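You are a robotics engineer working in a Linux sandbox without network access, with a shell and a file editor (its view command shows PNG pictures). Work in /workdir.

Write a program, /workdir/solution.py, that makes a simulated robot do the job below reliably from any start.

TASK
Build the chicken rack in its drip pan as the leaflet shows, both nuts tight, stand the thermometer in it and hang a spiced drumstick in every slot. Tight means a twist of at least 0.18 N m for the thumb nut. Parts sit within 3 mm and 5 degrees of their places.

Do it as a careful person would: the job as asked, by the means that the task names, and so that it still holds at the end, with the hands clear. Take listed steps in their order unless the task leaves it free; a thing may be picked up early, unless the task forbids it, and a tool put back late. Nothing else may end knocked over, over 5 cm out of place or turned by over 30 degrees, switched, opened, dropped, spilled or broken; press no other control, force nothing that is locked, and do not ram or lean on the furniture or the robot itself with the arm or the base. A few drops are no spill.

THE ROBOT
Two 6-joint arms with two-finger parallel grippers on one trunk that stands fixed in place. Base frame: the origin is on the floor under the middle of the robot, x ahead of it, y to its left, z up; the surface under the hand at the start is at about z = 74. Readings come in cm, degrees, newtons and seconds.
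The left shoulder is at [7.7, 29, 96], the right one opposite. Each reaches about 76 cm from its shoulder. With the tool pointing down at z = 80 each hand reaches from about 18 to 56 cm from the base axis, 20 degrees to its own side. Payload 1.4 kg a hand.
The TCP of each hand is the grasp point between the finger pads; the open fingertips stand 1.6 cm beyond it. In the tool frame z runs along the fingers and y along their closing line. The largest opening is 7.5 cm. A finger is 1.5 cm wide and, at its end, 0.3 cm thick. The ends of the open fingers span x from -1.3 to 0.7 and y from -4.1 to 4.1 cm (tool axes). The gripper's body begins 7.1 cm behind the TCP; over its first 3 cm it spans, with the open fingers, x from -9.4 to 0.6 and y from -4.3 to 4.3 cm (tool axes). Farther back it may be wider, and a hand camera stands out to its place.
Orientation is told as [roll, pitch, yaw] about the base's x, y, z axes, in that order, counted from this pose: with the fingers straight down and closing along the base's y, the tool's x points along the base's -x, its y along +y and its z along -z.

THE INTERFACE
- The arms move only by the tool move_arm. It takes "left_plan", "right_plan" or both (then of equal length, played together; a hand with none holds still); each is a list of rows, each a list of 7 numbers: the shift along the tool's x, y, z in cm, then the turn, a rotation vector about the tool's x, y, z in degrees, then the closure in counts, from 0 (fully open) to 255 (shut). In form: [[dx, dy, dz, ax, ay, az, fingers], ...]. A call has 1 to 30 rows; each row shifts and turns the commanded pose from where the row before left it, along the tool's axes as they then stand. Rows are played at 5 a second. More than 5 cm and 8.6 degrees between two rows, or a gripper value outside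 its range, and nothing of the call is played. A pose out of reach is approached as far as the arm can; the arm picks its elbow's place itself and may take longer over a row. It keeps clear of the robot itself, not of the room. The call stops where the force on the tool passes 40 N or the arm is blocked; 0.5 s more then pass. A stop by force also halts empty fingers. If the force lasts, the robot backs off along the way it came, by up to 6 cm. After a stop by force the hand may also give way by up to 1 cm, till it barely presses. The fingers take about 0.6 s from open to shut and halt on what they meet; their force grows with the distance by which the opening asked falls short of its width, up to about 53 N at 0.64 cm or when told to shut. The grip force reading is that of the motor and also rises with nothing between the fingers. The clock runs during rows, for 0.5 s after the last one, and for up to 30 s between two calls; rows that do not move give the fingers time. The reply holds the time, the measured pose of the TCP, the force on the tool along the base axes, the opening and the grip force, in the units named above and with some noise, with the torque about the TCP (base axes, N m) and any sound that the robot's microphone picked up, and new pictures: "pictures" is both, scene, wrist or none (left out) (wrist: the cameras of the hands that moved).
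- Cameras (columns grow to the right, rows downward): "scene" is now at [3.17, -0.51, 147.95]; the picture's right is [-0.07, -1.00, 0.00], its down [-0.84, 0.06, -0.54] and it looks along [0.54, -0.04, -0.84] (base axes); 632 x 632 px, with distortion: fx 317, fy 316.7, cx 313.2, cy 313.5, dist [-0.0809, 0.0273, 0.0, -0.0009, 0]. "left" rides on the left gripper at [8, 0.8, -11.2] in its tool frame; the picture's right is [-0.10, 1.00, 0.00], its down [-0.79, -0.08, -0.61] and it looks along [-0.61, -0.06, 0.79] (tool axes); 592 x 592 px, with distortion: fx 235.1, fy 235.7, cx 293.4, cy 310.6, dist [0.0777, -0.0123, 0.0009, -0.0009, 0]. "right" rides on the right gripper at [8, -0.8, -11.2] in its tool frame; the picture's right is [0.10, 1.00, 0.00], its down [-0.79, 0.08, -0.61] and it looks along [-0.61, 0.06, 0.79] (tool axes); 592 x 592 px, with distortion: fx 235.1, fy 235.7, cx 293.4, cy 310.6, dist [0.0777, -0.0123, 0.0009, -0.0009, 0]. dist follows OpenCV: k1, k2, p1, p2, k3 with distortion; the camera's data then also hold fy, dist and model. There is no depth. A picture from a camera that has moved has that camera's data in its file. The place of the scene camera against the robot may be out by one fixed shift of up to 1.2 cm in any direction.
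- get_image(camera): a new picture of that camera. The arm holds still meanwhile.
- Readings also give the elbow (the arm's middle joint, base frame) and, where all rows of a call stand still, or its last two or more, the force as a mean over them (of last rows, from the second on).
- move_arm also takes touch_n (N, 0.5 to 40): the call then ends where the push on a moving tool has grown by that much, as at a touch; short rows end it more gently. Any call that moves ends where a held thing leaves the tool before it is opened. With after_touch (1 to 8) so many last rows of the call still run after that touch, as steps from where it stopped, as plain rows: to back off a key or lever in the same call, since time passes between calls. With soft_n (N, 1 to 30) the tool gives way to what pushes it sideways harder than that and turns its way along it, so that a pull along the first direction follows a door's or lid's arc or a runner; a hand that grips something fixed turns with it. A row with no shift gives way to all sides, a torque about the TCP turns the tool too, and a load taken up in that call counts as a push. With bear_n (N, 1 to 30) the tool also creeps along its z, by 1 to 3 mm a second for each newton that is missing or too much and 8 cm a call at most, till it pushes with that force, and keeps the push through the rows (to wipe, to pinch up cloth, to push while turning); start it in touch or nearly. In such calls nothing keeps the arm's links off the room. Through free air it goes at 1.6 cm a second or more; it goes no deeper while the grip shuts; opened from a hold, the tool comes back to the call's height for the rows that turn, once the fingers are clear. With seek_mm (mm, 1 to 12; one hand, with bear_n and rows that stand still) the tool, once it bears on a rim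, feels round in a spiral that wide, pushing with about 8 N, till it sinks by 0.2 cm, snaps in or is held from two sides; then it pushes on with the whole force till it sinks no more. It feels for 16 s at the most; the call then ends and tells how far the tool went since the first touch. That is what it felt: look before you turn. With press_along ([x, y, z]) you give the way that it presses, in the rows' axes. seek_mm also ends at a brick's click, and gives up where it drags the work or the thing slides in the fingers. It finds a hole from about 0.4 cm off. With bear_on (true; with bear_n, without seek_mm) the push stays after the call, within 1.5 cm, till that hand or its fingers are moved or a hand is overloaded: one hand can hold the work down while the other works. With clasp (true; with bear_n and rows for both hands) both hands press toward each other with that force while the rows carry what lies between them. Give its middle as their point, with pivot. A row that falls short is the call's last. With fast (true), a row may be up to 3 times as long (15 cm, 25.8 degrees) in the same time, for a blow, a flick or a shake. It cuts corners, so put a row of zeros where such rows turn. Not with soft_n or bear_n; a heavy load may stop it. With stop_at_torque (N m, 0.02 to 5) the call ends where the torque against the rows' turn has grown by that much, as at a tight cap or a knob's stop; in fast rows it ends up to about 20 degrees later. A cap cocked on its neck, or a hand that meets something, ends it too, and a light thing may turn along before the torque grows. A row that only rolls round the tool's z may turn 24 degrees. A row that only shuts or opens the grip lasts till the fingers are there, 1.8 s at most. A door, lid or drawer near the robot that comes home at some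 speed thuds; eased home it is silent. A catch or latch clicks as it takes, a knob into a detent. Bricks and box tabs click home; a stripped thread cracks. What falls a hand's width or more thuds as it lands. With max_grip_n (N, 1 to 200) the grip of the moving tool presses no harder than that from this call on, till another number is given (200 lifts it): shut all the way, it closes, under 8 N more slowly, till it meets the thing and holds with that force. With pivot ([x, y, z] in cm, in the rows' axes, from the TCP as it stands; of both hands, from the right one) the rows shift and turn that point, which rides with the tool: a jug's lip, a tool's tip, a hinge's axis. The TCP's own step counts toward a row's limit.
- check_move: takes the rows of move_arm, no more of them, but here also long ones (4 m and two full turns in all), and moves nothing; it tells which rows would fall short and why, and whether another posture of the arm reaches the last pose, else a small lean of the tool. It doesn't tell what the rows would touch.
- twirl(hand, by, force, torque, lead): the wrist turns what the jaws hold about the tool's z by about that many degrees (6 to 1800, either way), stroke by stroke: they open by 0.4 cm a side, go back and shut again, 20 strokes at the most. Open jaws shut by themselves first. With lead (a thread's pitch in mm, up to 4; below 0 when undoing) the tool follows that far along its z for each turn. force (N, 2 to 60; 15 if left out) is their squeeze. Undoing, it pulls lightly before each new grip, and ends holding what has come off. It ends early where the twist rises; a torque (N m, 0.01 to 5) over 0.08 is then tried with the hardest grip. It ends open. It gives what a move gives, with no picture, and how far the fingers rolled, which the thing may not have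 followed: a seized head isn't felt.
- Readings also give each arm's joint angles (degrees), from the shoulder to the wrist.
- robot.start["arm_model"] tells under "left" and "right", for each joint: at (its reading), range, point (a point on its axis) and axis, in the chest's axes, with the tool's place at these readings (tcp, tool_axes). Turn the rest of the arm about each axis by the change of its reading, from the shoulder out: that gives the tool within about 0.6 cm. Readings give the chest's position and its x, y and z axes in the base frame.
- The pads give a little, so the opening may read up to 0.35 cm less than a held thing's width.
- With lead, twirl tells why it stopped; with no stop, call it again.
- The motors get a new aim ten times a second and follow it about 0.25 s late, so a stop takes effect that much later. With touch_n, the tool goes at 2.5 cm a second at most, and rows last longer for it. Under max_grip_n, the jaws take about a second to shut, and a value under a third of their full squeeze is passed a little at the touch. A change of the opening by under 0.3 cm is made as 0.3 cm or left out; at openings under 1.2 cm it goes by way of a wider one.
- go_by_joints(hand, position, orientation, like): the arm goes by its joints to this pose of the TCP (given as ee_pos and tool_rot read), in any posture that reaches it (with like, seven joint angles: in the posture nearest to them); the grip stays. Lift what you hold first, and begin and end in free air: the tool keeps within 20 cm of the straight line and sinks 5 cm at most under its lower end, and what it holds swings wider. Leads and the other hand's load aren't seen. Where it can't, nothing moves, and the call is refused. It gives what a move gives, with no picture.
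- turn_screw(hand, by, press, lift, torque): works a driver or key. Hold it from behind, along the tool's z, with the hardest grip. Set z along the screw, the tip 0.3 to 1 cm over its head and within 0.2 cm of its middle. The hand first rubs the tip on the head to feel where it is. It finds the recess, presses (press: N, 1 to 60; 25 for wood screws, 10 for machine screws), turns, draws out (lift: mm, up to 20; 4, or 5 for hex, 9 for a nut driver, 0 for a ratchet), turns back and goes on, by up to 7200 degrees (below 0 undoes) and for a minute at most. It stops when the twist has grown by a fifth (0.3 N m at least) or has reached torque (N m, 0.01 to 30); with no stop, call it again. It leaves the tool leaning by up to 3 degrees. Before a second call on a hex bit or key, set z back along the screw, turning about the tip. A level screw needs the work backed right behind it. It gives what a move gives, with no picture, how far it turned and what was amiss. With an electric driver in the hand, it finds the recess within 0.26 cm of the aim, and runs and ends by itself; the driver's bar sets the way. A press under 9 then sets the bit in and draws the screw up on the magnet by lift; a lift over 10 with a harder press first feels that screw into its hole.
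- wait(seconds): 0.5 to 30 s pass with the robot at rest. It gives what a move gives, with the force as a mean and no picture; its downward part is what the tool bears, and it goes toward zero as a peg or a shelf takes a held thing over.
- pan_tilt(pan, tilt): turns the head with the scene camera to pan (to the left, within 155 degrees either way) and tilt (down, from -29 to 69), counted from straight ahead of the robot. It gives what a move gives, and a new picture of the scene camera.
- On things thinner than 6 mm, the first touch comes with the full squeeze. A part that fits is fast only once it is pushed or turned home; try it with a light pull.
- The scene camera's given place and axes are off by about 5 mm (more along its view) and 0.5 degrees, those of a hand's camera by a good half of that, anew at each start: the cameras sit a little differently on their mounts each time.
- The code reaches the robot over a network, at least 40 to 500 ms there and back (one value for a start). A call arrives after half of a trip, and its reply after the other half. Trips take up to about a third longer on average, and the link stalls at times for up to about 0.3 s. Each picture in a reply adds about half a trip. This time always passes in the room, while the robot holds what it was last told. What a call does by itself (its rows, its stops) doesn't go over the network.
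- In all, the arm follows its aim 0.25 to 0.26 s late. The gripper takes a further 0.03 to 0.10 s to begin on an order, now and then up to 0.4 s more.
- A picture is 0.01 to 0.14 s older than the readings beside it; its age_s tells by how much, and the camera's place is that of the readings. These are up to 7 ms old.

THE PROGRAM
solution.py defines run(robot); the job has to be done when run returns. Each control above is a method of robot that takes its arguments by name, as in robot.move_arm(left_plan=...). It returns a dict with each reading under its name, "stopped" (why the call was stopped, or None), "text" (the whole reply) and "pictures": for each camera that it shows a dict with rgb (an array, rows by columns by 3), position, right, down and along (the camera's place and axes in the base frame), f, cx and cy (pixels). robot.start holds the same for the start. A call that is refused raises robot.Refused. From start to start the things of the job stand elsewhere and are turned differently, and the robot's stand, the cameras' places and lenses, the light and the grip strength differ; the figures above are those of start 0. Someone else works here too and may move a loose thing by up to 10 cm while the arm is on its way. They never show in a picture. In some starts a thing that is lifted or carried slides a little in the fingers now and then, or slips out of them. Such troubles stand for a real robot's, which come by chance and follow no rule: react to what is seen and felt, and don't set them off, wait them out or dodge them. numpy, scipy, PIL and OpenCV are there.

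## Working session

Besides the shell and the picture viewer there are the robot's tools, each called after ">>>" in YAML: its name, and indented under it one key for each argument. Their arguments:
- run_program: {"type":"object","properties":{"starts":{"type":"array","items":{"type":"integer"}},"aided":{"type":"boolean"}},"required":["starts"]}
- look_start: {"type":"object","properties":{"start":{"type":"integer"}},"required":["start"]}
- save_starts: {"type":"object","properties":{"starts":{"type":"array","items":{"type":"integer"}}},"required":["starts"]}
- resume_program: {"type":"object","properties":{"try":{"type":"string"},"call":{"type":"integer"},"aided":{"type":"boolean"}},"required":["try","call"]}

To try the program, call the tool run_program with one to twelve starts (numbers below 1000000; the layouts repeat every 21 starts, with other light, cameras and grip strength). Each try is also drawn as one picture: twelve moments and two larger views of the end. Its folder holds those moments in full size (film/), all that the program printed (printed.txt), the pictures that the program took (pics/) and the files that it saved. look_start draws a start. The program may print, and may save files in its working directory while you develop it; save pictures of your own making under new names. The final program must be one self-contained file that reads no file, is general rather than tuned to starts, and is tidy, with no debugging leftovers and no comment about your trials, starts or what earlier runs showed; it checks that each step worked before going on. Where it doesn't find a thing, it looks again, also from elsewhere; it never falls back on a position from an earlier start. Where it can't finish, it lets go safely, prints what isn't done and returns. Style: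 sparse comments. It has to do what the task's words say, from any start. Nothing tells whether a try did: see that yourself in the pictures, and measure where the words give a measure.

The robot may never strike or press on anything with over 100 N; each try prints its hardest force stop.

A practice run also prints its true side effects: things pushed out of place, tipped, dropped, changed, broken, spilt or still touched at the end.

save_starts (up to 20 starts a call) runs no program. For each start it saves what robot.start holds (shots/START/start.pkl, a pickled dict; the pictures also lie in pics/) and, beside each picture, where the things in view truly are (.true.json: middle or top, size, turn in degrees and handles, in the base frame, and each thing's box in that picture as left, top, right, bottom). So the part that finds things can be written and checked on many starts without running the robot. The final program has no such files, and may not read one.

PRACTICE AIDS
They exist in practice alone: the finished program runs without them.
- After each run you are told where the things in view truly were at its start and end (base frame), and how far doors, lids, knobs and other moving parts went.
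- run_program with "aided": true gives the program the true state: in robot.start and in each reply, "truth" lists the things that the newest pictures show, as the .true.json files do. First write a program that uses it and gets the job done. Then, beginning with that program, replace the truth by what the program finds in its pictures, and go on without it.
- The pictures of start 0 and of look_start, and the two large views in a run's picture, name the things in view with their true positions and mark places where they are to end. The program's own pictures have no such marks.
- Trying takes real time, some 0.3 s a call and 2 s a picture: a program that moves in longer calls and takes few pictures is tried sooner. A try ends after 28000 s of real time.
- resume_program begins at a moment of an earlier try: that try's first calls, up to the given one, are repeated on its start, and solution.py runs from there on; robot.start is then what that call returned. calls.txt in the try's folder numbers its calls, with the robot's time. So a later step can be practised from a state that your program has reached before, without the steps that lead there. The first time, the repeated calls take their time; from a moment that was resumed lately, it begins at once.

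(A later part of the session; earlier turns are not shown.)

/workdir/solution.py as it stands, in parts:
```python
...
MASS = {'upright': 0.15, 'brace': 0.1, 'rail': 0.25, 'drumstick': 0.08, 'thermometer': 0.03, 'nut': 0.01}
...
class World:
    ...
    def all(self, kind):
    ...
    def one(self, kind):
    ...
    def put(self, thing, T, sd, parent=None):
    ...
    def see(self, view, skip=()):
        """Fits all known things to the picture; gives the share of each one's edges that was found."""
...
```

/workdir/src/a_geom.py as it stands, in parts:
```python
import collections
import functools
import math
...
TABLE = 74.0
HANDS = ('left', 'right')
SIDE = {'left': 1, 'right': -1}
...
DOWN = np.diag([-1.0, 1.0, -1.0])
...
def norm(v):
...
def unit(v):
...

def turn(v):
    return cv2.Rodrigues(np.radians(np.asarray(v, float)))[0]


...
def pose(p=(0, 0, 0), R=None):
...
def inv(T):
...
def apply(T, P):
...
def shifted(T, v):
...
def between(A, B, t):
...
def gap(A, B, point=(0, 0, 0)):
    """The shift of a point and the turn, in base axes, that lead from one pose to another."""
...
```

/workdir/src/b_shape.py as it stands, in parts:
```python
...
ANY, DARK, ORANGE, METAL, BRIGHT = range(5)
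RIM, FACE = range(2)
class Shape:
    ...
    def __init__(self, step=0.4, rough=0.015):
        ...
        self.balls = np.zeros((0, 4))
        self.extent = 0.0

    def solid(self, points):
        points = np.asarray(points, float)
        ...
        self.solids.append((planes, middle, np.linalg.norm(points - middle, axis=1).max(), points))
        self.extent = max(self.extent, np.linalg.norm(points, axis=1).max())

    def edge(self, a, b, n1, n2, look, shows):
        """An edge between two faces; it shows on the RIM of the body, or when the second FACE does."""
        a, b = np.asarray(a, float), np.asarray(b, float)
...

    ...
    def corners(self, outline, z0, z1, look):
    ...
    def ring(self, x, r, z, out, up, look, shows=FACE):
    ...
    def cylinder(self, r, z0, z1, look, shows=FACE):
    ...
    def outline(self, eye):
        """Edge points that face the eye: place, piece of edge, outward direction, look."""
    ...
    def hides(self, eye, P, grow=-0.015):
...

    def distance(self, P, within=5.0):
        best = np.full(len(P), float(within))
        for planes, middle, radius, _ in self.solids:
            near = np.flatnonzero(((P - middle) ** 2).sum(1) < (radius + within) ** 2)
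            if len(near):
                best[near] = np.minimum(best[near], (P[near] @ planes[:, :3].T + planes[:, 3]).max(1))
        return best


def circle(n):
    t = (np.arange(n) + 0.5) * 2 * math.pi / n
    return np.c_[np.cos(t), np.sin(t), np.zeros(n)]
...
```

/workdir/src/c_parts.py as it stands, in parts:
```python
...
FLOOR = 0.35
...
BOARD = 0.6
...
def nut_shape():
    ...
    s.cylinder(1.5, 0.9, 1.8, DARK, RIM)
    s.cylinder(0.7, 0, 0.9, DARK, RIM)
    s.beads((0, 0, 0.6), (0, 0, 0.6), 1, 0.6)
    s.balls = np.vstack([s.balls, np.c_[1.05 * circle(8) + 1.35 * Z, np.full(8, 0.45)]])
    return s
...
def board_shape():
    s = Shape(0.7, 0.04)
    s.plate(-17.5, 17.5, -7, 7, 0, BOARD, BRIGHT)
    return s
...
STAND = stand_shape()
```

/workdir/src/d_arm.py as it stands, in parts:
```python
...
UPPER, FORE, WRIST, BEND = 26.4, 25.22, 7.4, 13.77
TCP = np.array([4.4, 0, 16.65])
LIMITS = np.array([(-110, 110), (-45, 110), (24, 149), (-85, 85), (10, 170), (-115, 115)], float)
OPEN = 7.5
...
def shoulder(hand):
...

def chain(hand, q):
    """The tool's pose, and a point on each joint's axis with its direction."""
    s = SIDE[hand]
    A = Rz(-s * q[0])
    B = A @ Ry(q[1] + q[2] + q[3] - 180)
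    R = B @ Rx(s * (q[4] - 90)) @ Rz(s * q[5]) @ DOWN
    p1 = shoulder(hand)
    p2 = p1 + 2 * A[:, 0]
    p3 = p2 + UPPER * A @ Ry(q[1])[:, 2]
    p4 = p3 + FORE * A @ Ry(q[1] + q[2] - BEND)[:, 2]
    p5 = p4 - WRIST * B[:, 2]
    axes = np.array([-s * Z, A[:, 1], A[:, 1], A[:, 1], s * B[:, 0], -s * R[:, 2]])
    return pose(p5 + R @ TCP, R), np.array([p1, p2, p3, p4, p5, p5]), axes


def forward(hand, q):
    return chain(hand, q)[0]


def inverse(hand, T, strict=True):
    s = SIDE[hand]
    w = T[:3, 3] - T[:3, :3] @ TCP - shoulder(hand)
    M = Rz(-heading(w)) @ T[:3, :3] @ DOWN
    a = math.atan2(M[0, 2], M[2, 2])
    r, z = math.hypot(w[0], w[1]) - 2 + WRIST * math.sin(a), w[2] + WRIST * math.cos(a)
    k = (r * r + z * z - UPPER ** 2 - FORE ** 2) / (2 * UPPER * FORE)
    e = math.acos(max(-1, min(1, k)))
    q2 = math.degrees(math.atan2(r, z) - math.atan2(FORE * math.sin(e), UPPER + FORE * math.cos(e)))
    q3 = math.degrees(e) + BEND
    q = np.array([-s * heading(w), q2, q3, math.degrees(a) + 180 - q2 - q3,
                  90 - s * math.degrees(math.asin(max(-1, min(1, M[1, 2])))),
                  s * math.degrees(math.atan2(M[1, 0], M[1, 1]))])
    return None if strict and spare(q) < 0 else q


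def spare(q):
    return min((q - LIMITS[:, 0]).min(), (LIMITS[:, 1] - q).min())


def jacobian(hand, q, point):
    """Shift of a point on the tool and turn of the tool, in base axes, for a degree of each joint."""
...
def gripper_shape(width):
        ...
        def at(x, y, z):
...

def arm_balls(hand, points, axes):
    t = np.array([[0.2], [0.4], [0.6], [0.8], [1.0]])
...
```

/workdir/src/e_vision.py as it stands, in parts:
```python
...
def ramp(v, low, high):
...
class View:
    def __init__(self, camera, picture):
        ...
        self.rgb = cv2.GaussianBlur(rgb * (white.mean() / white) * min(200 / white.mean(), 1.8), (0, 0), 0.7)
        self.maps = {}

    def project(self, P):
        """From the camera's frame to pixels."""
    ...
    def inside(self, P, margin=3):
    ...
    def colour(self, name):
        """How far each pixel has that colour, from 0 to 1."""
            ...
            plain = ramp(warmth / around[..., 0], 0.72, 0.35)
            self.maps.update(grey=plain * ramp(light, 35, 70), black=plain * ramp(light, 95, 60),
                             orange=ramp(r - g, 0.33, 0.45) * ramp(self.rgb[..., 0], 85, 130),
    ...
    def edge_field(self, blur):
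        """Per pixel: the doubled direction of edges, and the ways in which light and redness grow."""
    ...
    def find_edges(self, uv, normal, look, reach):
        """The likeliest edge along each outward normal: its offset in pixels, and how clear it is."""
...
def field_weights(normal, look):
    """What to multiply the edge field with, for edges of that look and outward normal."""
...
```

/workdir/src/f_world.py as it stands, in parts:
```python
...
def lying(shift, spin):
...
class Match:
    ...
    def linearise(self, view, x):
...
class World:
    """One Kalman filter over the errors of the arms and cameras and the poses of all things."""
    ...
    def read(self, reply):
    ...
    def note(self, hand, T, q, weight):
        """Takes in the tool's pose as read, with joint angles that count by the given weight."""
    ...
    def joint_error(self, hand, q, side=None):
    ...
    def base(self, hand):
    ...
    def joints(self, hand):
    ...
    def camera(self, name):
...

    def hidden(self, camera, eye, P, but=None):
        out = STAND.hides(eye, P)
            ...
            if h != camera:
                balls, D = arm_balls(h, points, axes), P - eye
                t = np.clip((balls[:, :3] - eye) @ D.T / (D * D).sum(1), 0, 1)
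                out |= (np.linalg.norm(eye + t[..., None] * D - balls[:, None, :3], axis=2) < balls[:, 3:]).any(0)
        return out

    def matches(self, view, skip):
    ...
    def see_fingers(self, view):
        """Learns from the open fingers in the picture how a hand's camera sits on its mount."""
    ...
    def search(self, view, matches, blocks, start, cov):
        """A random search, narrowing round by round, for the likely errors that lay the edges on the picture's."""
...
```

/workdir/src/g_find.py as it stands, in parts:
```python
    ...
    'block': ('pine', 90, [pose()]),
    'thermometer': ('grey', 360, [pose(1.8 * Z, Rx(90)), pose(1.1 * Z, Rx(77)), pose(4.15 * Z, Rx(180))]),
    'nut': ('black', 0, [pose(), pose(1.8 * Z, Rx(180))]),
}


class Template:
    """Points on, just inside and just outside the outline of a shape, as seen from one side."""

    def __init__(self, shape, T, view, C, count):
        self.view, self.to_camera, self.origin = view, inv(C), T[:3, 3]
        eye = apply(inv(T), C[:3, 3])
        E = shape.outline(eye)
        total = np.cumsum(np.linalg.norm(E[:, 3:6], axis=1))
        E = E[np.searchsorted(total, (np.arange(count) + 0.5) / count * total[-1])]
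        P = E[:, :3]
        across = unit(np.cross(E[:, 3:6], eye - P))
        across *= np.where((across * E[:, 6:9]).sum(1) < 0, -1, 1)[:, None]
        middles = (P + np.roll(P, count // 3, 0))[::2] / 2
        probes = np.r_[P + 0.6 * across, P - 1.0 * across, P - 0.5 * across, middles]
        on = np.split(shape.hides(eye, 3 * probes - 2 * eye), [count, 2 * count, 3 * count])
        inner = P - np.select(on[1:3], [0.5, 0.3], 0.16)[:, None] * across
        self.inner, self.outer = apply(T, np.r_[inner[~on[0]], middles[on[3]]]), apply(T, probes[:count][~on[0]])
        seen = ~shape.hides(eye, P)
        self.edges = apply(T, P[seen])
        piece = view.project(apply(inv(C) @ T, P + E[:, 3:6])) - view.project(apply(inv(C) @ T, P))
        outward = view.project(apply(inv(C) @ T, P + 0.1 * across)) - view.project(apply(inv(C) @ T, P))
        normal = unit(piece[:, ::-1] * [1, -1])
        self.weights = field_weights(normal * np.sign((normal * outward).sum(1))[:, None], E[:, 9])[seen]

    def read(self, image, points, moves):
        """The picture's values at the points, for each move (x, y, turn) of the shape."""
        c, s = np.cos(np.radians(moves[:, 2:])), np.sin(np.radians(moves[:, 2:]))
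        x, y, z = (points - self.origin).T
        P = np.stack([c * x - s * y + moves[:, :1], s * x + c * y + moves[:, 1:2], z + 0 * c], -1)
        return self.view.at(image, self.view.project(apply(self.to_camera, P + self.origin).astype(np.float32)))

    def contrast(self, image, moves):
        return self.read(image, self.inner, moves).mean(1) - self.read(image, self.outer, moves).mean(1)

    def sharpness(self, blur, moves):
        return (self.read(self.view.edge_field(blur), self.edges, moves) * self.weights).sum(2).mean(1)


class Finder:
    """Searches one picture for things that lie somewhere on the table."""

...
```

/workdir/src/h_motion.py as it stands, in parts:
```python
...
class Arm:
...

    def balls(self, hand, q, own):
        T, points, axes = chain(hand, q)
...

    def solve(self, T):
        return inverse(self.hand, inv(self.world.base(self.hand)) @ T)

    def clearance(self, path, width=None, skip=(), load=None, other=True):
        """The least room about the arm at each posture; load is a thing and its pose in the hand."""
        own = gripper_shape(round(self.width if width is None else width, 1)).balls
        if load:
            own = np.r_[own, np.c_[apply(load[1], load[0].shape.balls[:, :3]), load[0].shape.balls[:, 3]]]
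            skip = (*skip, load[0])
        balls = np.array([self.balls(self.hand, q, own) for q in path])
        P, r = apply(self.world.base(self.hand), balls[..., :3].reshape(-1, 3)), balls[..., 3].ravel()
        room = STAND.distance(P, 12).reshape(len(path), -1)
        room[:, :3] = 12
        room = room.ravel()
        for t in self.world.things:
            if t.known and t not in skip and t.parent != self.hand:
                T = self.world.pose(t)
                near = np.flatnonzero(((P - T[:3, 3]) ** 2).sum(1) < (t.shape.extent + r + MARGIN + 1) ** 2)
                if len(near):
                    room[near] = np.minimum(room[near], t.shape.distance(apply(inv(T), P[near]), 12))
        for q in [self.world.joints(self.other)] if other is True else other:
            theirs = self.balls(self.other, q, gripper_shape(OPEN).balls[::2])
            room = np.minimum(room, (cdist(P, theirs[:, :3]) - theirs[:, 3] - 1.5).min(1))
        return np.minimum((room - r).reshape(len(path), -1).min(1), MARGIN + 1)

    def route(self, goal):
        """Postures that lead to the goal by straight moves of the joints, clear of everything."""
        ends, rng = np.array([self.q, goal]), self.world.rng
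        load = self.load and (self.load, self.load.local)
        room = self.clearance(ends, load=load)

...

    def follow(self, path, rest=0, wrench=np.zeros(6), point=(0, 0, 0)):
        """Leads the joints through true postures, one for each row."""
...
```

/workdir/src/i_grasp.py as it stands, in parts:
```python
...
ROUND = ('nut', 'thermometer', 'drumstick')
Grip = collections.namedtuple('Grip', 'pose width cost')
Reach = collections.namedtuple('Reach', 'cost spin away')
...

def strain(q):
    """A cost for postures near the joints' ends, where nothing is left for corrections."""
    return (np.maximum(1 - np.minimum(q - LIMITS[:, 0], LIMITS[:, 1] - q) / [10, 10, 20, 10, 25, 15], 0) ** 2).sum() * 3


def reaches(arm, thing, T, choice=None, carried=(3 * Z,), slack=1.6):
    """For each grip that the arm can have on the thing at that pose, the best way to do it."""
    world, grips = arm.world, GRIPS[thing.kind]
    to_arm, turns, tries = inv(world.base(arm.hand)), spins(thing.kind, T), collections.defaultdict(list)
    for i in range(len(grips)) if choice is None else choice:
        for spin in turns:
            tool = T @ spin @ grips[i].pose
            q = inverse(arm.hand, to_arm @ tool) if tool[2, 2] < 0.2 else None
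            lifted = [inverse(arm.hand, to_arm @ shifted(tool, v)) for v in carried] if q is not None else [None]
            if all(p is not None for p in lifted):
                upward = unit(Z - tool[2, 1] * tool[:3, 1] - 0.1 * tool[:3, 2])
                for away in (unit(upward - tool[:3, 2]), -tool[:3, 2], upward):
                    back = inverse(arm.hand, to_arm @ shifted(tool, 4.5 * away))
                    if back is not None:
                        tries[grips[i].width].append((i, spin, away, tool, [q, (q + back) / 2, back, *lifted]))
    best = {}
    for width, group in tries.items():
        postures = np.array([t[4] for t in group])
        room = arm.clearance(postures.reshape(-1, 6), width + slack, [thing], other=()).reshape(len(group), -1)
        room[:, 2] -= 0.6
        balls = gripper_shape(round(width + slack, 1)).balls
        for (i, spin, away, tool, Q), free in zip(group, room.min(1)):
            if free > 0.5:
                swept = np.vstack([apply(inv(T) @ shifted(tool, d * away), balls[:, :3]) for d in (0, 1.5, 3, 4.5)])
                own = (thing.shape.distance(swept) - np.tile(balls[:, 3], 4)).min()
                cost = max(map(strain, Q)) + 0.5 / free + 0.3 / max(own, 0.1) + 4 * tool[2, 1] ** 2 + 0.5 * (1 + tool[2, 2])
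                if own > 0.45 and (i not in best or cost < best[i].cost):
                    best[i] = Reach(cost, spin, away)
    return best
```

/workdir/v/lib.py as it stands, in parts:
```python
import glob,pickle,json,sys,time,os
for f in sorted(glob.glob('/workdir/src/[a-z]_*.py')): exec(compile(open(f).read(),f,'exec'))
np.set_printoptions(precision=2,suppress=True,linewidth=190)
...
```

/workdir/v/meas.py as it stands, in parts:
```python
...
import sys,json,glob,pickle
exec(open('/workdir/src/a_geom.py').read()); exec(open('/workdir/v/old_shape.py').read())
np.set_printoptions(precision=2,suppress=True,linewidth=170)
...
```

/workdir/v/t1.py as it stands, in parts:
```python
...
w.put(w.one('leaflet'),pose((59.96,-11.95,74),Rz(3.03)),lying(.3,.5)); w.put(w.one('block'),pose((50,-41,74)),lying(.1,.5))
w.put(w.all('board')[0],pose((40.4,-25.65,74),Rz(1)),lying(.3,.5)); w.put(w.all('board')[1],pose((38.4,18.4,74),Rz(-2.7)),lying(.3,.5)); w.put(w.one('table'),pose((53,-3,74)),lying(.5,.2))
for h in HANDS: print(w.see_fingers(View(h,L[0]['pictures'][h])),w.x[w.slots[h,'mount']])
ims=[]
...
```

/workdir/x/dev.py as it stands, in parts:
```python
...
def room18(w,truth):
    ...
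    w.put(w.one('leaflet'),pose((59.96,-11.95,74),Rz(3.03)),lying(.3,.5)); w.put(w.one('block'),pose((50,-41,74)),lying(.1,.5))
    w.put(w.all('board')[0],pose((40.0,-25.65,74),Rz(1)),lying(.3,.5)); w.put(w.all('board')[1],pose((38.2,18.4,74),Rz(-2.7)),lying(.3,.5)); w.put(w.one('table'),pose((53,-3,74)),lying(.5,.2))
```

```bash
cd /workdir; python - <<'E'
def sub(p,a,b,new):
    p='/workdir/src/'+p; s=open(p).read(); i=s.index(a); j=s.index(b,i) if b else len(s); open(p,'w').write(s[:i]+new+s[j:])
sub('a_geom.py','def Rx(','def turn(','''def rotation(k, a):
    i, j, a = (k + 1) % 3, (k + 2) % 3, np.radians(a)
    R = np.zeros(np.shape(a) + (3, 3))
    R[..., k, k] = 1
    R[..., i, i] = R[..., j, j] = np.cos(a)
    R[..., j, i] = np.sin(a)
    R[..., i, j] = -R[..., j, i]
    return R


Rx, Ry, Rz = (functools.partial(rotation, k) for k in range(3))


''')
sub('d_arm.py','def chain(','def jacobian(','''def chain(hand, q):
    """The tool's pose, and a point on each joint's axis with its direction, for one posture or many."""
    s, (q1, q2, q3, q4, q5, q6) = SIDE[hand], np.moveaxis(q, -1, 0)
    A = Rz(-s * q1)
    B = A @ Ry(q2 + q3 + q4 - 180)
    R = B @ Rx(s * (q5 - 90)) @ Rz(s * q6) @ DOWN
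    p1 = shoulder(hand) + 0 * A[..., 0]
    p2 = p1 + 2 * A[..., 0]
    p3 = p2 + UPPER * (A @ Ry(q2))[..., 2]
    p4 = p3 + FORE * (A @ Ry(q2 + q3 - BEND))[..., 2]
    p5 = p4 - WRIST * B[..., 2]
    T = np.zeros(R.shape[:-2] + (4, 4))
    T[..., :3, :3], T[..., :3, 3], T[..., 3, 3] = R, p5 + R @ TCP, 1
    axes = [-s * A[..., 2], A[..., 1], A[..., 1], A[..., 1], s * B[..., 0], -s * R[..., 2]]
    return T, np.stack([p1, p2, p3, p4, p5, p5], -2), np.stack(axes, -2)


def forward(hand, q):
    return chain(hand, q)[0]


def inverse(hand, T):
    """The joint angles for one pose or many; beyond reach the elbow comes out straight."""
    s = SIDE[hand]
    x, y, z = np.moveaxis(T[..., :3, 3] - T[..., :3, :3] @ TCP - shoulder(hand), -1, 0)
    swing = np.arctan2(y, x)
    M = Rz(-np.degrees(swing)) @ T[..., :3, :3] @ DOWN
    a = np.arctan2(M[..., 0, 2], M[..., 2, 2])
    r, z = np.hypot(x, y) - 2 + WRIST * np.sin(a), z + WRIST * np.cos(a)
    elbow = np.arccos(np.clip((r * r + z * z - UPPER ** 2 - FORE ** 2) / (2 * UPPER * FORE), -1, 1))
    lean = np.arctan2(r, z) - np.arctan2(FORE * np.sin(elbow), UPPER + FORE * np.cos(elbow))
    q = [-s * swing, lean, elbow, a - lean - elbow, -s * np.arcsin(np.clip(M[..., 1, 2], -1, 1)),
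         s * np.arctan2(M[..., 1, 0], M[..., 1, 1])]
    return np.degrees(np.stack(q, -1)) + [0, 0, BEND, 180 - BEND, 90, 0]


def spare(q):
    return np.minimum(q - LIMITS[:, 0], LIMITS[:, 1] - q)


''')
sub('d_arm.py','def arm_balls(',None,'''ARM_RADII = np.array([4, 4, 4, 4.5, 6.5, 7.5, 6.5, 5.5, 4.5, 4.3, 4, 3.5])


def arm_balls(hand, points, axes):
    t = np.array([[0.2], [0.4], [0.6], [0.8], [1.0]])
    _, top, elbow, wrist, fork, _ = np.split(points, 6, -2)
    out = SIDE[hand] * axes[..., 4:5, :]
    return np.concatenate([top + t * (elbow - top), elbow + t * (wrist - elbow), fork + 5.5 * out,
                           (wrist + fork) / 2 + 3 * out], -2)

''')
sub('b_shape.py','    def distance(','def circle(','''    def distance(self, P, within=5.0):
        best = np.zeros(len(P)) + within
        close = np.flatnonzero(np.maximum(self.low - P, P - self.high).max(1) < best)
        for planes, middle, radius, _ in self.solids if len(close) else ():
            near = close[np.linalg.norm(P[close] - middle, axis=1) < radius + best[close]]
            if len(near):
                best[near] = np.minimum(best[near], (P[near] @ planes[:, :3].T + planes[:, 3]).max(1))
        return best


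''')
sub('b_shape.py','        self.extent = 0.0','    def solid(','''        self.extent, self.low, self.high = 0.0, np.zeros(3), np.zeros(3)

''')
sub('b_shape.py','        self.extent = max(','    def edge(','''        self.extent = max(self.extent, np.linalg.norm(points, axis=1).max())
        self.low, self.high = np.minimum(self.low, points.min(0)), np.maximum(self.high, points.max(0))

''')
sub('f_world.py','                balls, D = arm_balls','        return out','''                balls, D = arm_balls(h, points, axes) - eye, P - eye
                t = np.clip(balls @ D.T / (D * D).sum(1), 0, 1)
                out |= (np.linalg.norm(t[..., None] * D - balls[:, None], axis=2) < ARM_RADII[:, None]).any(0)
''')
sub('h_motion.py','    def balls(','    def route(','''    def solve(self, T):
        return inverse(self.hand, inv(self.world.base(self.hand)) @ T)

    def balls(self, hand, postures, own):
        T, points, axes = chain(hand, np.asarray(postures))
        centres = np.concatenate([arm_balls(hand, points, axes),
                                  own[:, :3] @ T[:, :3, :3].transpose(0, 2, 1) + T[:, None, :3, 3]], 1)
        return apply(self.world.base(hand), centres.reshape(-1, 3)), np.tile(np.r_[ARM_RADII, own[:, 3]], len(T))

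    def clearance(self, postures, width=None, skip=(), load=None, alone=False, enough=MARGIN + 1):
        """The least room about the arm and its load at each posture."""
        own = gripper_shape(round(self.width if width is None else width, 1)).balls
        if load:
            own = np.r_[own, np.c_[apply(load.local, load.shape.balls[:, :3]), load.shape.balls[:, 3]]]
        P, r = self.balls(self.hand, postures, own)
        room = STAND.distance(P, r + enough)
        room.reshape(len(postures), -1)[:, :3] = ARM_RADII[:3] + enough
        for t in self.world.things:
            if t.known and t not in skip and t.parent != self.hand:
                room = t.shape.distance(apply(inv(self.world.pose(t)), P), room)
        if not alone:
            Q, s = self.balls(self.other, [self.world.joints(self.other)], gripper_shape(OPEN).balls[::2])
            room = np.minimum(room, (cdist(P, Q) - s - 1.5).min(1))
        return (room - r).reshape(len(postures), -1).min(1)

''')
s=open('/workdir/src/h_motion.py').read().replace("        load = self.load and (self.load, self.load.local)\n","").replace("load=load)","load=self.load)")
open('/workdir/src/h_motion.py','w').write(s)
sub('h_motion.py','    def follow(',None,'''    def lead(self):
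        return inverse(self.hand, self.aim) - inverse(self.hand, self.world.told[self.hand]) - self.spring(self.q)

    def follow(self, path, rest=1, wrench=None, point=(0, 0, 0)):
        """Leads the joints through true postures, one for each row; in free air it learns their friction."""
        world, hand = self.world, self.hand
        start, before, side = world.q[hand], self.q, world.side[hand]
        frame = world.told[hand] @ inv(forward(hand, start))
        q, lead, aims = start, np.clip(self.lead(), -self.friction - 0.6, self.friction + 0.6), []
        for true in path:
            side = np.clip(side + (true - before) / 0.05, -1, 1)
            step = true - world.joint_error(hand, true, side) - q
            short = np.sign(step) * self.friction - lead
            lead += short * (1 - np.exp(-abs(step) / np.where(short * step > 0, 0.12, 0.6)))
            q, before = q + step, true
            aim = q + lead + self.spring(q, np.zeros(6) if wrench is None else wrench, point)
            aims.append(frame @ forward(hand, np.clip(aim, LIMITS[:, 0] - 2.5, LIMITS[:, 1] + 2.5)))
        self.play(aims, rest)
        if wrench is None and rest and self.q[2] > 35:
            slid = (abs(lead) > 0.97 * self.friction) & ((world.q[hand] - start) * np.sign(lead) > 0.5)
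            miss = np.clip(self.lead() - np.sign(lead) * self.friction, -0.8, 0.8) * slid
            self.bias += 0.2 * miss
            self.friction = np.maximum(self.friction + 0.15 * miss * np.sign(lead), 0.1)

    def travel(self, goal):
        start = self.q
        for q in self.route(goal):
            rows = max(abs(q - start).max() / 4.5, norm((q - start) * LEVER) / 2.8)
            stops = np.linspace(start, q, 2 + int(rows / 22))
            for a, b in zip(stops, stops[1:]):
                self.follow([a + t * (b - a) for t in eased(3 + int(rows / (len(stops) - 1)))], 0)
            start = q

    def glide(self, goal, pace=0.7, wrench=None, point=(0, 0, 0)):
        """A slow straight move of the tool."""
        A, B = self.tool @ pose(point), goal @ pose(point)
        way = gap(A, B)
        steps = eased(2 + int(max(norm(way[:3]), norm(way[3:]) / 6) / pace))
        path = self.solve(np.array([between(A, B, t) @ inv(pose(point)) for t in steps]))
        if spare(path).min() < -5:
            raise Trouble('that is beyond the reach of the %s arm' % self.hand)
        self.follow(path, 1, wrench, point)

    def settle(self, goal, point=(0, 0, 0), within=(0.06, 0.06, 0.1, 1, 1, 1), tries=6):
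        """Small corrections, mostly by the wrist, until a point of the tool is where it should be."""
        for _ in range(tries):
            miss = gap(self.tool, goal, point) / within
            if abs(miss).max() < 1:
                return
            J = jacobian(self.hand, self.q, apply(forward(self.hand, self.q), point)) / np.array(within)[:, None]
            step = np.linalg.solve(J.T @ J + np.diag([3, 4, 4, 0.3, 0.2, 0.2]), J.T @ miss)
            self.follow([self.q + step * min(1, 3 / abs(step).max())])

    def relax(self):
        """Takes the tension out of the joints, so that nothing springs when the fingers open."""
        q = self.world.q[self.hand]
        self.play([self.world.told[self.hand] @ inv(forward(self.hand, q)) @ forward(self.hand, q + self.bias)])

    def jaws(self, width, force=200):
        self.closure = int(np.clip(round(255 * (1 - width / OPEN)), 0, 255))
        self.play([], 2, max_grip_n=force)

    def picture(self):
        view = View(self.hand, self.robot.get_image(camera=self.hand)['pictures'][self.hand])
        self.world.note(self.hand, view.told @ inv(self.world.mount[self.hand]), self.world.q[self.hand], 0.1)
        return view

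''')
sub('i_grasp.py','def strain(',None,'''def strain(q):
    """A cost for postures near the joints' ends, where nothing is left for corrections."""
    return 3 * (np.maximum(1 - spare(q) / [10, 10, 20, 10, 25, 15], 0) ** 2).sum(-1)


def reaches(arm, thing, T, choice=None, carried=(3 * Z,), slack=1.6):
    """For each grip that the arm can have on the thing at that pose, the best way to do it."""
    grips, turns = GRIPS[thing.kind], np.array(spins(thing.kind, T))
    which = np.array([(i, k) for i in (range(len(grips)) if choice is None else choice) for k in range(len(turns))])
    if not len(which):
        return {}
    tools = T @ turns[which[:, 1]] @ np.array([g.pose for g in grips])[which[:, 0]]
    keep = np.flatnonzero(tools[:, 2, 2] < 0.2)
    keep = np.repeat(keep[spare(arm.solve(tools[keep])).min(1) > 0], 3)
    which, tools = which[keep], tools[keep]
    back, across = -tools[:, :3, 2], tools[:, :3, 1]
    share = np.resize([0.5, 0, 1], len(keep))[:, None]
    away = unit((1 - share) * back + share * unit(Z - across[:, 2:] * across + 0.1 * back))
    stations = np.repeat(tools[:, None], 3 + len(carried), 1)
    stations[:, :3, :3, 3] += away[:, None] * [[0], [BACK / 2], [BACK]]
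    stations[:, 3:, :3, 3] += carried
    Q = arm.solve(stations)
    widths, best = np.array([g.width for g in grips])[which[:, 0]], {}
    for width in np.unique(widths):
        rows = np.flatnonzero((widths == width) & (spare(Q).min((1, 2)) > 0))
        balls, room = gripper_shape(round(width + slack, 1)).balls, np.full(len(rows), 2.5)
        for k in range(Q.shape[1]):
            if len(rows):
                free = arm.clearance(Q[rows, k], width + slack, [thing], alone=True, enough=2.5) - 0.6 * (k == 2)
                if k < 3:
                    M = inv(T) @ stations[rows, k]
                    P = balls[:, :3] @ M[:, :3, :3].transpose(0, 2, 1) + M[:, None, :3, 3]
                    own = thing.shape.distance(P.reshape(-1, 3), np.tile(balls[:, 3] + 1, len(rows)))
                    own = (own.reshape(len(rows), -1) - balls[:, 3]).min(1)
                    free = np.minimum(free, np.maximum(own, 5 * own - 2.2))
                room = np.minimum(room, free)
                rows, room = rows[room > 0.5], room[room > 0.5]
        costs = strain(Q[rows]).max(1, initial=0) + 0.8 / room + 4 * across[rows, 2] ** 2 + 0.5 * (1 - back[rows, 2])
        for row, cost in zip(rows, costs):
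            i, k = which[row]
            if i not in best or cost < best[i].cost - 0.02:
                best[i] = Reach(cost, turns[k], away[row])
    return best

''')
s=open('/workdir/src/i_grasp.py').read().replace("Grip = coll","BACK = 4.5\nGrip = coll",1); open('/workdir/src/i_grasp.py','w').write(s)
E
cat > ed.py <<'E'
def _p(p):
    import glob
    return glob.glob('/workdir/src/%s_*.py'%p)[0] if len(p)==1 else p
def sub(p,a,b,new):
    p=_p(p); s=open(p).read(); i=s.index(a); j=s.index(b,i+1) if b else len(s); open(p,'w').write(s[:i]+new+s[j:])
def rep(p,a,b,n=1):
    p=_p(p); s=open(p).read(); assert s.count(a)==n or (n==0 and a in s),(a,s.count(a)); open(p,'w').write(s.replace(a,b))
E
cd v; export OMP_NUM_THREADS=1 OPENBLAS_NUM_THREADS=1; timeout 500 python t8.py 4 0 1 5 9 >/tmp/o1 & timeout 500 python t8.py 4 10 13 17 11 > /tmp/o2; wait; cat /tmp/o1 /tmp/o2
```

```text
0 46 8s U:2r4/40 u:1r2/0 b:5l1/32 r:2l1/24 N:2r3/40 n:2r3/0 t:3r4/80 d:NO(16,15) d:3l2/64 d:7r4/48 d:3r2/56
1 49 8s U:2r4/48 u:1r4/8 b:5l1/32 r:2l1/32 N:NO(0,25) n:2r3/8 t:NO(83,21) d:NO(15,12) d:3l2/64 d:NO(16,14) d:3r2/64
5 49 7s U:2r4/48 u:1r2/8 b:5l1/32 r:2l1/24 N:2r3/48 n:2r3/8 t:NO(53,19) d:NO(18,12) d:3l2/64 d:3r2/80 d:3r2/64
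9 50 8s U:2r4/48 u:1r2/8 b:6l1/40 r:2l1/32 N:2r3/48 n:NO(0,70) t:NO(0,18) d:NO(1,12) d:3l2/72 d:NO(10,12) d:3r2/56
10 52 7s U:NO(18,14) u:1r2/8 b:6l1/40 r:2l1/32 N:3r3/56 n:2r3/8 t:NO(12,18) d:NO(0,11) d:3l2/72 d:NO(5,9) d:3r2/64
13 45 8s U:2r4/40 u:1r2/0 b:5l1/24 r:2l1/24 N:NO(0,30) n:2r3/0 t:3r4/40 d:6l4/48 d:3l2/56 d:NO(19,16) d:3r2/56
17 48 7s U:2r4/48 u:1r2/0 b:6l1/32 r:2l1/32 N:2r3/40 n:2r3/0 t:2r4/56 d:NO(14,13) d:3l2/72 d:NO(14,14) d:3r2/56
11 43 8s U:2r4/40 u:1r2/0 b:5l1/24 r:2l1/24 N:2r3/40 n:2r3/0 t:NO(51,24) d:3l2/80 d:3l2/64 d:3r2/80 d:3r2/56
```

```bash
cd /workdir/v; cat > t9.py <<'E'
from lib import *
exec(open('../x/dev.py').read())
s=sys.argv[1]
L=list(load_log(f'009_start{s}')); w=World(L[0][2]); room18(w,L[0][2]['truth']); k=0; ims=[]
for h in HANDS: w.see_fingers(View(h,L[0][2]['pictures'][h]))
for n,kw,r in L[1:]:
    if n=='move_arm': w.read(r); continue
    h=kw['camera']; v=View(h,r['pictures'][h]); w.note(h,v.told@inv(w.mount[h]),w.q[h],.1); w.see(v); k+=1
    if h=='right' and k%2:
        F=Finder(w,v); o=[]; t0=time.time()
        for kind in('block','thermometer','nut'):
            f=F.search(w.one(kind),(45,-10),55); g=[]
            for a,T in f:
                if all(norm(T[:3,3]-U[:3,3])>5 for _,U in g): g.append((a,T))
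            o.append(kind[:2]+' '+' '.join('%.2f(%.0f,%.0f)'%(a,T[0,3],T[1,3]) for a,T in g[:3 if kind=='nut' else 2]))
        print(F.camera[:3,3].round(),'%.0fs'%(time.time()-t0),' | '.join(o))
        m=v.colour('grey')[...,None]*[200,200,200]+v.colour('black')[...,None]*[255,0,0]+v.colour('orange')[...,None]*[0,0,255]+v.colour('pine')[...,None]*[0,255,0]
        if F.camera[1,3]<-24: ims+= [overlay(w,v,330),cv2.resize(np.clip(m,0,255).astype(np.uint8)[::-1,::-1],(330,330),interpolation=cv2.INTER_AREA)]
if s=='39': sheet(ims[:12],4)
E
export OMP_NUM_THREADS=1 OPENBLAS_NUM_THREADS=1; python t9.py 18 > /tmp/o1 & python t9.py 39; wait; cat /tmp/o1 | head -8
```

```text
[ 43. -19.  91.] 1s bl 0.41(43,-16) 0.40(25,11) | th 0.72(33,-10) 0.57(52,-23) | nu 0.49(25,15) 0.38(50,-7) 0.38(51,1)
[ 29. -38.  99.] 1s bl 0.49(17,-36) 0.47(68,-56) | th 0.89(64,-45) 0.67(82,-30) | nu 1.15(35,-40) 0.57(44,-7) 0.33(59,-13)
[33. -8. 99.] 1s bl 0.58(17,-11) 0.37(26,-12) | th 0.67(72,-1) 0.56(63,10) | nu 0.51(37,14) 0.36(50,3) 0.32(50,-5)
[ 29.  -4. 107.] 1s bl 0.58(28,-13) 0.55(17,-40) | th 0.62(69,12) 0.58(63,9) | nu 0.58(35,-40) 0.49(19,1) 0.43(55,-34)
[ 29.  -4. 108.] 1s bl 0.70(17,31) 0.60(25,-13) | th 0.65(62,9) 0.57(59,-16) | nu 0.53(19,2) 0.47(39,-39) 0.45(51,-35)
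[ 31.  14. 102.] 1s bl 0.65(59,-40) 0.53(19,0) | th 1.01(64,-45) 0.59(43,-42) | nu 0.69(56,-45) 0.60(45,-39) 0.52(51,20)
[33. -5. 94.] 1s bl 0.26(53,3) 0.20(58,2) | th 0.58(58,-9) 0.51(85,-50) | nu 0.67(41,-21) 0.66(51,39) 0.46(50,1)
[ 24.   6. 100.] 1s bl 0.72(17,-21) 0.62(17,21) | th 0.58(62,-47) 0.56(45,-41) | nu 0.78(18,7) 0.56(19,1) 0.45(36,15)
[ 31. -13.  98.] 1s bl 0.48(18,-1) 0.40(22,-13) | th 0.60(59,-16) 0.57(58,-10) | nu 0.63(22,30) 0.54(50,-5) 0.40(42,-8)
[ 26. -24.  99.] 1s bl 0.46(23,-16) 0.46(59,-41) | th 0.61(60,-23) 0.52(61,-16) | nu 0.50(55,-47) 0.37(62,-47) 0.21(60,-54)
[ 49. -23.  98.] 1s bl 0.51(19,-17) 0.48(29,-15) | th 0.51(62,2) 0.51(61,10) | nu 0.57(28,-22) 0.56(64,-3) 0.49(50,1)
[ 33. -12. 104.] 1s bl 0.67(17,15) 0.67(18,2) | th 0.59(59,-6) 0.59(66,-34) | nu 0.60(55,-41) 0.57(38,-46) 0.45(50,3)
[ 38. -34. 101.] 1s bl 0.63(28,-16) 0.62(18,-26) | th 0.56(61,10) 0.56(64,-18) | nu 0.58(34,39) 0.47(63,-27) 0.43(30,34)
[37. -4. 91.] 1s bl 0.54(17,6) 0.40(35,29) | th 0.51(62,8) 0.48(16,19) | nu 0.51(42,14) 0.48(54,3) 0.40(26,17)
[ 23. -19.  93.] 1s bl 0.48(48,-15) 0.41(60,-49) | th 0.69(39,-31) 0.61(36,-27) | nu 0.42(61,-55) 0.40(49,0) 0.36(49,-7)
[ 43. -19.  91.] 1s bl 0.46(43,-16) 0.33(55,2) | th 0.65(34,-9) 0.53(53,-24) | nu 0.50(25,16) 0.43(50,-7) 0.40(82,-19)
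[ 29. -37.  99.] 1s bl 0.49(17,-46) 0.36(64,-57) | th 0.94(64,-45) 0.70(82,-30) | nu 1.03(36,-40) 0.67(44,-7) 0.50(19,-27)
[33. -8. 99.] 1s bl 0.55(20,-10) 0.30(81,32) | th 0.60(63,10) 0.51(73,-1) | nu 0.55(37,14) 0.36(50,3) 0.35(50,-5)
[ 29.  -4. 107.] 1s bl 0.56(17,25) 0.55(30,-13) | th 0.62(69,12) 0.59(63,9) | nu 0.68(35,-40) 0.46(59,-31) 0.46(19,1)
[ 29.  -4. 108.] 1s bl 0.69(17,32) 0.54(28,-13) | th 0.64(62,9) 0.62(21,-7) | nu 0.56(50,-34) 0.54(19,1) 0.49(40,-39)
[ 31.  13. 102.] 1s bl 0.62(59,-40) 0.58(24,10) | th 0.92(63,-46) 0.57(21,-1) | nu 0.74(56,-45) 0.57(45,-40) 0.47(51,20)
[33. -5. 94.] 1s bl 0.21(52,2) 0.20(58,4) | th 0.59(58,-11) 0.54(58,-18) | nu 0.64(51,40) 0.50(47,-21) 0.48(54,-21)
[ 25.   6. 100.] 1s bl 0.64(17,21) 0.57(24,8) | th 0.55(45,-47) 0.54(19,-3) | nu 0.78(19,7) 0.51(45,-39) 0.51(19,1)
```

View /workdir/v/a.png

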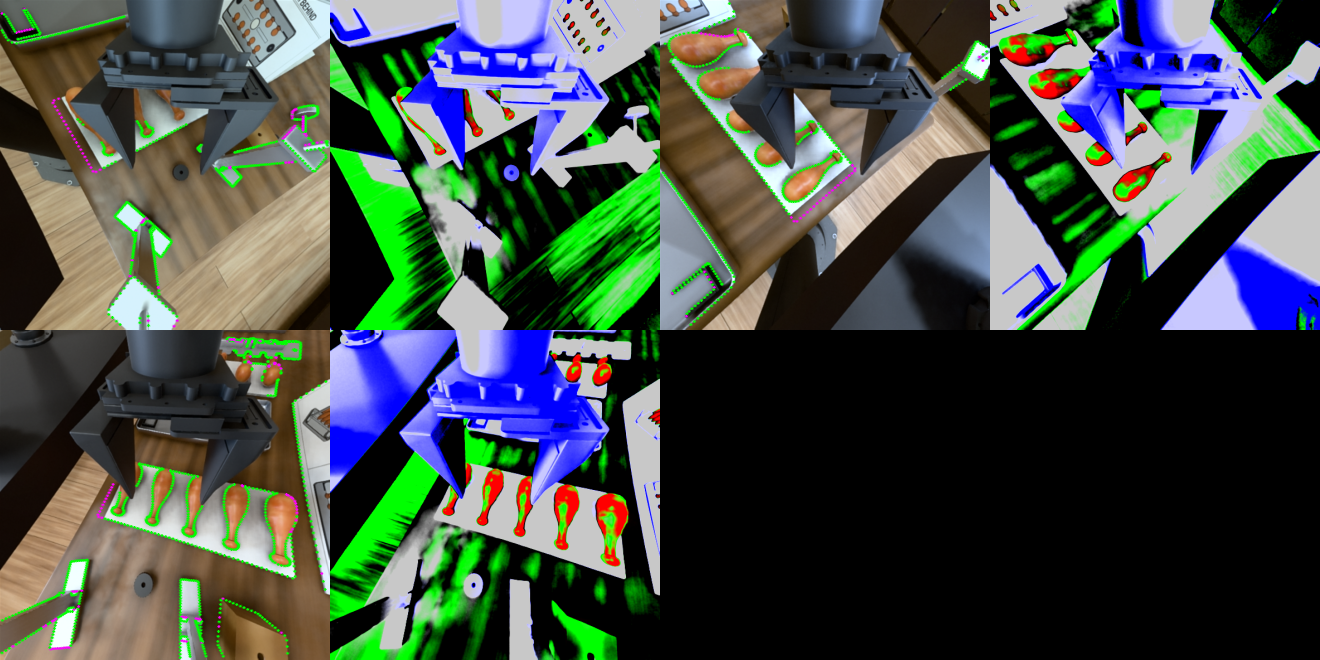

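```bash
cd /workdir; python - <<'E'
from ed import *
sub('g','class Template:',None,'''class Template:
    """Points on, just inside and just outside the outline of a shape in one picture."""

    def __init__(self, shape, T, view, C, count):
        self.view, self.to_camera, self.origin = view, inv(C), T[:3, 3]
        eye = apply(inv(T), C[:3, 3])
        E = shape.outline(eye)
        total = np.cumsum(np.linalg.norm(E[:, 3:6], axis=1))
        E = E[np.searchsorted(total, (np.arange(count) + 0.5) / count * total[-1])]
        P = E[:, :3]
        across = unit(np.cross(E[:, 3:6], eye - P))
        across *= np.where((across * E[:, 6:9]).sum(1) < 0, -1, 1)[:, None]
        middles = (P + np.roll(P, count // 3, 0))[::2] / 2
        probes = np.r_[P + 0.6 * across, P - 1.0 * across, P - 0.5 * across, middles]
        on = np.split(shape.hides(eye, 3 * probes - 2 * eye), [count, 2 * count, 3 * count])
        inner = P - np.select(on[1:3], [0.5, 0.3], 0.16)[:, None] * across
        self.inner, self.outer = apply(T, np.r_[inner[~on[0]], middles[on[3]]]), apply(T, probes[:count][~on[0]])
        seen = ~shape.hides(eye, P)
        self.edges = apply(T, P[seen])
        uv, along, outward = (view.project(apply(inv(C) @ T, P + d)) for d in (0, E[:, 3:6], 0.1 * across))
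        normal = unit((along - uv)[:, ::-1] * [1, -1])
        self.weights = field_weights(normal * np.sign((normal * (outward - uv)).sum(1))[:, None], E[:, 9])[seen]

    def trim(self, world, thing):
        """Drops the points that are out of sight; gives the share that is left."""
        P = np.r_[self.inner, self.outer, self.edges]
        seen = self.view.inside(apply(self.to_camera, P))
        seen &= ~world.hidden(self.view.camera, inv(self.to_camera)[:3, 3], np.maximum(P, [-999, -999, TABLE + 0.7]), thing)
        a, b, c = np.split(seen, [len(self.inner), len(P) - len(self.edges)])
        self.inner, self.outer, self.edges, self.weights = self.inner[a], self.outer[b], self.edges[c], self.weights[c]
        return min(a.mean(), b.mean(), c.mean())

    def read(self, image, points, moves):
        """The picture's values at the points, for each move (x, y, turn) of the shape."""
        c, s = np.cos(np.radians(moves[:, 2:])), np.sin(np.radians(moves[:, 2:]))
        x, y, z = (points - self.origin).T
        P = np.stack([c * x - s * y + moves[:, :1], s * x + c * y + moves[:, 1:2], z + 0 * c], -1)
        return self.view.at(image, self.view.project(apply(self.to_camera, P + self.origin).astype(np.float32)))

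    def contrast(self, image, moves):
        return self.read(image, self.inner, moves).mean(1) - self.read(image, self.outer, moves).mean(1)

    def sharpness(self, blur, moves):
        return (self.read(self.view.edge_field(blur), self.edges, moves) * self.weights).sum(2).mean(1)


def ground(world, P):
    """The height of the table, a board or the pan's floor under each point."""
    height = np.full(len(P), TABLE)
    for t in world.all('board') + world.all('pan'):
        if t.known:
            over = t.shape.distance(apply(inv(world.pose(t)), P) * [1, 1, 0] + 0.15 * Z) < 0
            height[over] = TABLE + (BOARD if t.kind == 'board' else FLOOR)
    return height


def spots(world, centre, radius, step, inset=0.0):
    line, table = np.arange(-radius, radius + 0.1, step), world.one('table')
    P = np.stack(np.meshgrid(line, line, [0]), -1).reshape(-1, 3)
    P = P[np.linalg.norm(P, axis=1) <= radius] + [*centre[:2], TABLE]
    return P[(abs(apply(inv(table.local), P)) < table.shape.high * [0, 0, 1] + [35 - inset, 52 - inset, 0]).all(1)] if table.known else P


class Finder:
    """Searches one picture for a thing that lies on the table."""

    def __init__(self, world, view, thing):
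        self.world, self.view, self.thing = world.then(view), view, thing
        self.camera = self.world.camera(view.camera)[0]
        self.colour, self.period, self.rests = KINDS[thing.kind]
        self.step, self.turn = 1.0 if thing.shape.extent > 17 else 0.6, min(20, 90 / thing.shape.extent)
        self.image = self.unexplained() if self.colour else None

    def unexplained(self):
        """The map of the thing's colour, toned down where the robot or another thing accounts for it."""
        world, view = self.world, self.view
        mask = np.zeros(view.rgb.shape[:2], np.uint8)
        bodies = [(t.shape.solids[self.colour == 'black' and t.kind == 'pan':], world.pose(t)) for t in world.things
                  if t.known and t is not self.thing and (t.kind == 'leaflet' or KINDS[t.kind][0] in ALIKE[self.colour])]
        bodies += [(gripper_shape(round(world.width[h], 1)).solids, world.pose(h)) for h in HANDS]
        for solids, T in bodies + [(STAND.solids, pose())]:
            for *_, corners in solids:
                t = np.linspace(0, 1, 9 if np.ptp(corners) > 20 else 1)[:, None, None, None]
                P = apply(inv(self.camera) @ T, (corners + t * (corners[:8, None] - corners)).reshape(-1, 3))
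                P = P[P[:, 2] > 0.5 * abs(P[:, :2]).max(1)]
                if len(P):
                    hull = cv2.convexHull(view.project(P).round().astype(np.int32))
                    cv2.fillConvexPoly(mask, hull, 1)
                    cv2.polylines(mask, [hull], True, 1, 2)
        return np.where(mask, 0.2 * view.colour(self.colour), view.colour(self.colour))

    def guesses(self, grid, fallen, by_edges):
        """Rough poses with their scores."""
        grid, found = grid[self.view.inside(apply(inv(self.camera), grid), -20)], []
        for rest in self.rests[:None if fallen else 1] if len(grid) else ():
            for yaw in np.arange(-self.period / 2, self.period / 2 + 0.1, self.turn):
                T = pose(grid.mean(0), Rz(yaw)) @ rest
                template = Template(self.thing.shape, T, self.view, self.camera, 48)
                moves = grid - grid.mean(0)
                if by_edges:
                    scores = template.sharpness(2.5, moves)
                else:
                    moves = moves[template.read(self.image, template.inner[-2:], moves).max(1) > 0.15]
                    moves = moves[template.read(self.image, template.inner[::7], moves).mean(1) > 0.3]
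                    scores = template.contrast(self.image, moves) + template.sharpness(2.5, moves)
                for _ in range(12 if len(moves) else 0):
                    best = scores.argmax()
                    found.append((scores[best], shifted(T, moves[best])))
                    scores[np.linalg.norm(moves - moves[best], axis=1) < 2] = -1
        return found


def distinct(found, count):
    picked = []
    for score, T in sorted(found, key=lambda f: -f[0]):
        if score > 0 and len(picked) < count and all(norm(gap(T, U) * np.repeat([1, 0.05], 3)) > 2 for _, U in picked):
            picked.append((score, T))
    return picked


def find(world, views, thing, centre, radius, fallen=False, count=8):
    """The likeliest poses of a thing, judged in all the pictures together, with their scores, best first."""
    finders = [Finder(world, view, thing) for view in views]
    first, found = finders[0], []
    grid = spots(world, centre, radius, first.step)
    modes = [True] if first.image is None else [False, True] if fallen and radius < 16 else [False]
    guesses = [g for f in finders for by_edges in modes for g in distinct(f.guesses(grid, fallen, by_edges), count)]
    for _, T in distinct(guesses, 3 * count):
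        T = shifted(T, (ground(world, T[None, :3, 3])[0] - TABLE) * Z * (thing.kind in MASS))
        judges = []
        for f in finders:
            template = Template(thing.shape, T, f.view, f.camera, 110)
            pixels = f.view.f[0] / norm(f.camera[:3, 3] - T[:3, 3])
            weight = template.trim(f.world, thing) ** 2 * min(1, pixels * thing.shape.extent / 20)
            judges += [(f, template, weight, pixels)] * bool(weight > 0.03)
        best, scores = np.zeros(3), np.zeros(1)
        for scale in (0.8, 0.5, 0.25, 0.1) if judges else ():
            moves = best + world.rng.normal(size=(50, 3)) * [first.step, first.step, 0.7 * min(first.turn, first.period)] * scale
            moves[0], scores = best, 0
            for f, template, weight, pixels in judges:
                sharpness = template.sharpness(2.5 if scale * pixels > 2 else 1.2, moves)
                scores += weight * (1.4 * sharpness + 0.6 * (sharpness if f.image is None else template.contrast(f.image, moves)))
            best = moves[scores.argmax()]
        found.append((scores.max() / (sum(j[2] for j in judges) + 0.2),
                      pose(T[:3, 3] + [best[0], best[1], 0], Rz(best[2]) @ T[:3, :3])))
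    return distinct(found, 3 * count)

''')
rep('g',"""Rx(180))]),
}
""","""Rx(180))]),
}
ALIKE = {'grey': ('grey', 'laden', 'orange', 'black'), 'black': ('black', 'grey'), 'orange': ('orange',),
         'laden': ('laden',), 'pine': ('laden', 'orange', 'grey')}
""")
rep('f',"    def hidden(self, camera","""    def then(self, view):
        \"\"\"The same room, with the arms as they stood for that picture.\"\"\"
        past = copy.copy(self)
        past.q, past.side, past.width, past.head = view.readings
        return past

    def view(self, camera, picture):
        view = View(camera, picture)
        if camera == 'scene':
            self.head = view.told
        else:
            self.note(camera, view.told @ inv(self.mount[camera]), self.q[camera], 0.1)
        view.readings = dict(self.q), dict(self.side), dict(self.width), self.head
        return view

    def hidden(self, camera""")
sub('h','    def picture(',None,'')
rep('a','import functools','import copy\nimport functools')
rep('e',"        self.maps = {}\n","        self.maps = {}\n        self.readings = None\n")
rep('e',"black=plain * ramp(light, 95, 60)","black=plain * ramp(light, 140, 70)")
rep('c',"    s.cylinder(0.7, 0, 0.9, DARK, RIM)\n","    s.cylinder(0.7, 0, 0.9, DARK, RIM)\n    s.ring(0, 0.3, 1.8, 1, 1, DARK)\n")
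rep('c',"-17.5, 17.5, -7, 7","-16.5, 16.5, -7, 7")
rep('/workdir/x/dev.py',"pose((40.0,-25.65,74)","pose((40.5,-25.65,74)"); rep('/workdir/x/dev.py',"pose((38.2,18.4,74)","pose((38.4,18.4,74)")
E
cd v; cat > t9.py <<'E'
from lib import *
exec(open('../x/dev.py').read())
s=sys.argv[1]
L=list(load_log(f'009_start{s}')); w=World(L[0][2]); room18(w,L[0][2]['truth']); k=0; V=[]; off=collections.defaultdict(list)
w.put(w.one('nut'),pose((35.4,-40,74)),lying(.4,0))
for h in HANDS: w.see_fingers(w.view(h,L[0][2]['pictures'][h]))
for n,kw,r in L[1:]:
    if n=='move_arm': w.read(r); continue
    h=kw['camera']; v=w.view(h,r['pictures'][h]); w.see(v); V.append(v)
    for m in w.matches(v,()):
        if m.thing.kind in('board','block'):
            m.linearise(v,np.zeros(6)); o,c=v.find_edges(m.uv,m.normal,m.points[:,9],np.full(len(m.uv),7.))
            for ax in(0,1):
              for sg in (1,-1):
                i=(m.points[:,ax]*sg>m.shape.high[ax]-.01)&(c>.5)&(abs(m.A[:,ax])>4); off[m.thing.kind,m.thing.slot.start,ax,sg]+=list(sg*o[i]/m.A[i,ax])
print({k:round(float(np.median(x)),2) for k,x in off.items() if len(x)},[t.local[:3,3] for t in w.all('board')+w.all('block')])
w.one('nut').known=False
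for i in range(0,30,5):
        o=[]; t0=time.time()
        for kind in('block','thermometer','nut'):
            f=find(w,V[i:i+5],w.one(kind),(45,-10),55); g=[]
            for a,T in f:
                if all(norm(T[:3,3]-U[:3,3])>5 for _,U in g): g.append((a,T))
            o.append(kind[:2]+' '+' '.join('%.2f(%.0f,%.0f)'%(a,T[0,3],T[1,3]) for a,T in g[:3 if kind=='nut' else 2]))
        print('%.0fs'%(time.time()-t0),' | '.join(o))
E
export OMP_NUM_THREADS=1 OPENBLAS_NUM_THREADS=1; python t9.py 18 > /tmp/o1 & python t9.py 39; wait; cat /tmp/o1 | head -8
```

```text
Shell command timed out.
Tool interaction exceeded 880.0 seconds.
```

```bash

```

```text
(no output)
```

```bash
pkill -f t9.py; free -m; cat /tmp/o1 | head; cd /workdir; grep -c 'def find(' src/g_find.py; grep -c 'def then' src/f_world.py; grep -n "16.5" src/c_parts.py; head -4 v/t9.py
```

```text
               total        used        free      shared  buff/cache   available
Mem:            3984         244        3836          13          56        3740
Swap:              0           0           0
1
1
123:    s.plate(-16.5, 16.5, -7, 7, 0, BOARD, BRIGHT)
from lib import *
exec(open('../x/dev.py').read())
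s=sys.argv[1]
L=list(load_log(f'009_start{s}')); w=World(L[0][2]); room18(w,L[0][2]['truth']); k=0; V=[]; off=collections.defaultdict(list)
```

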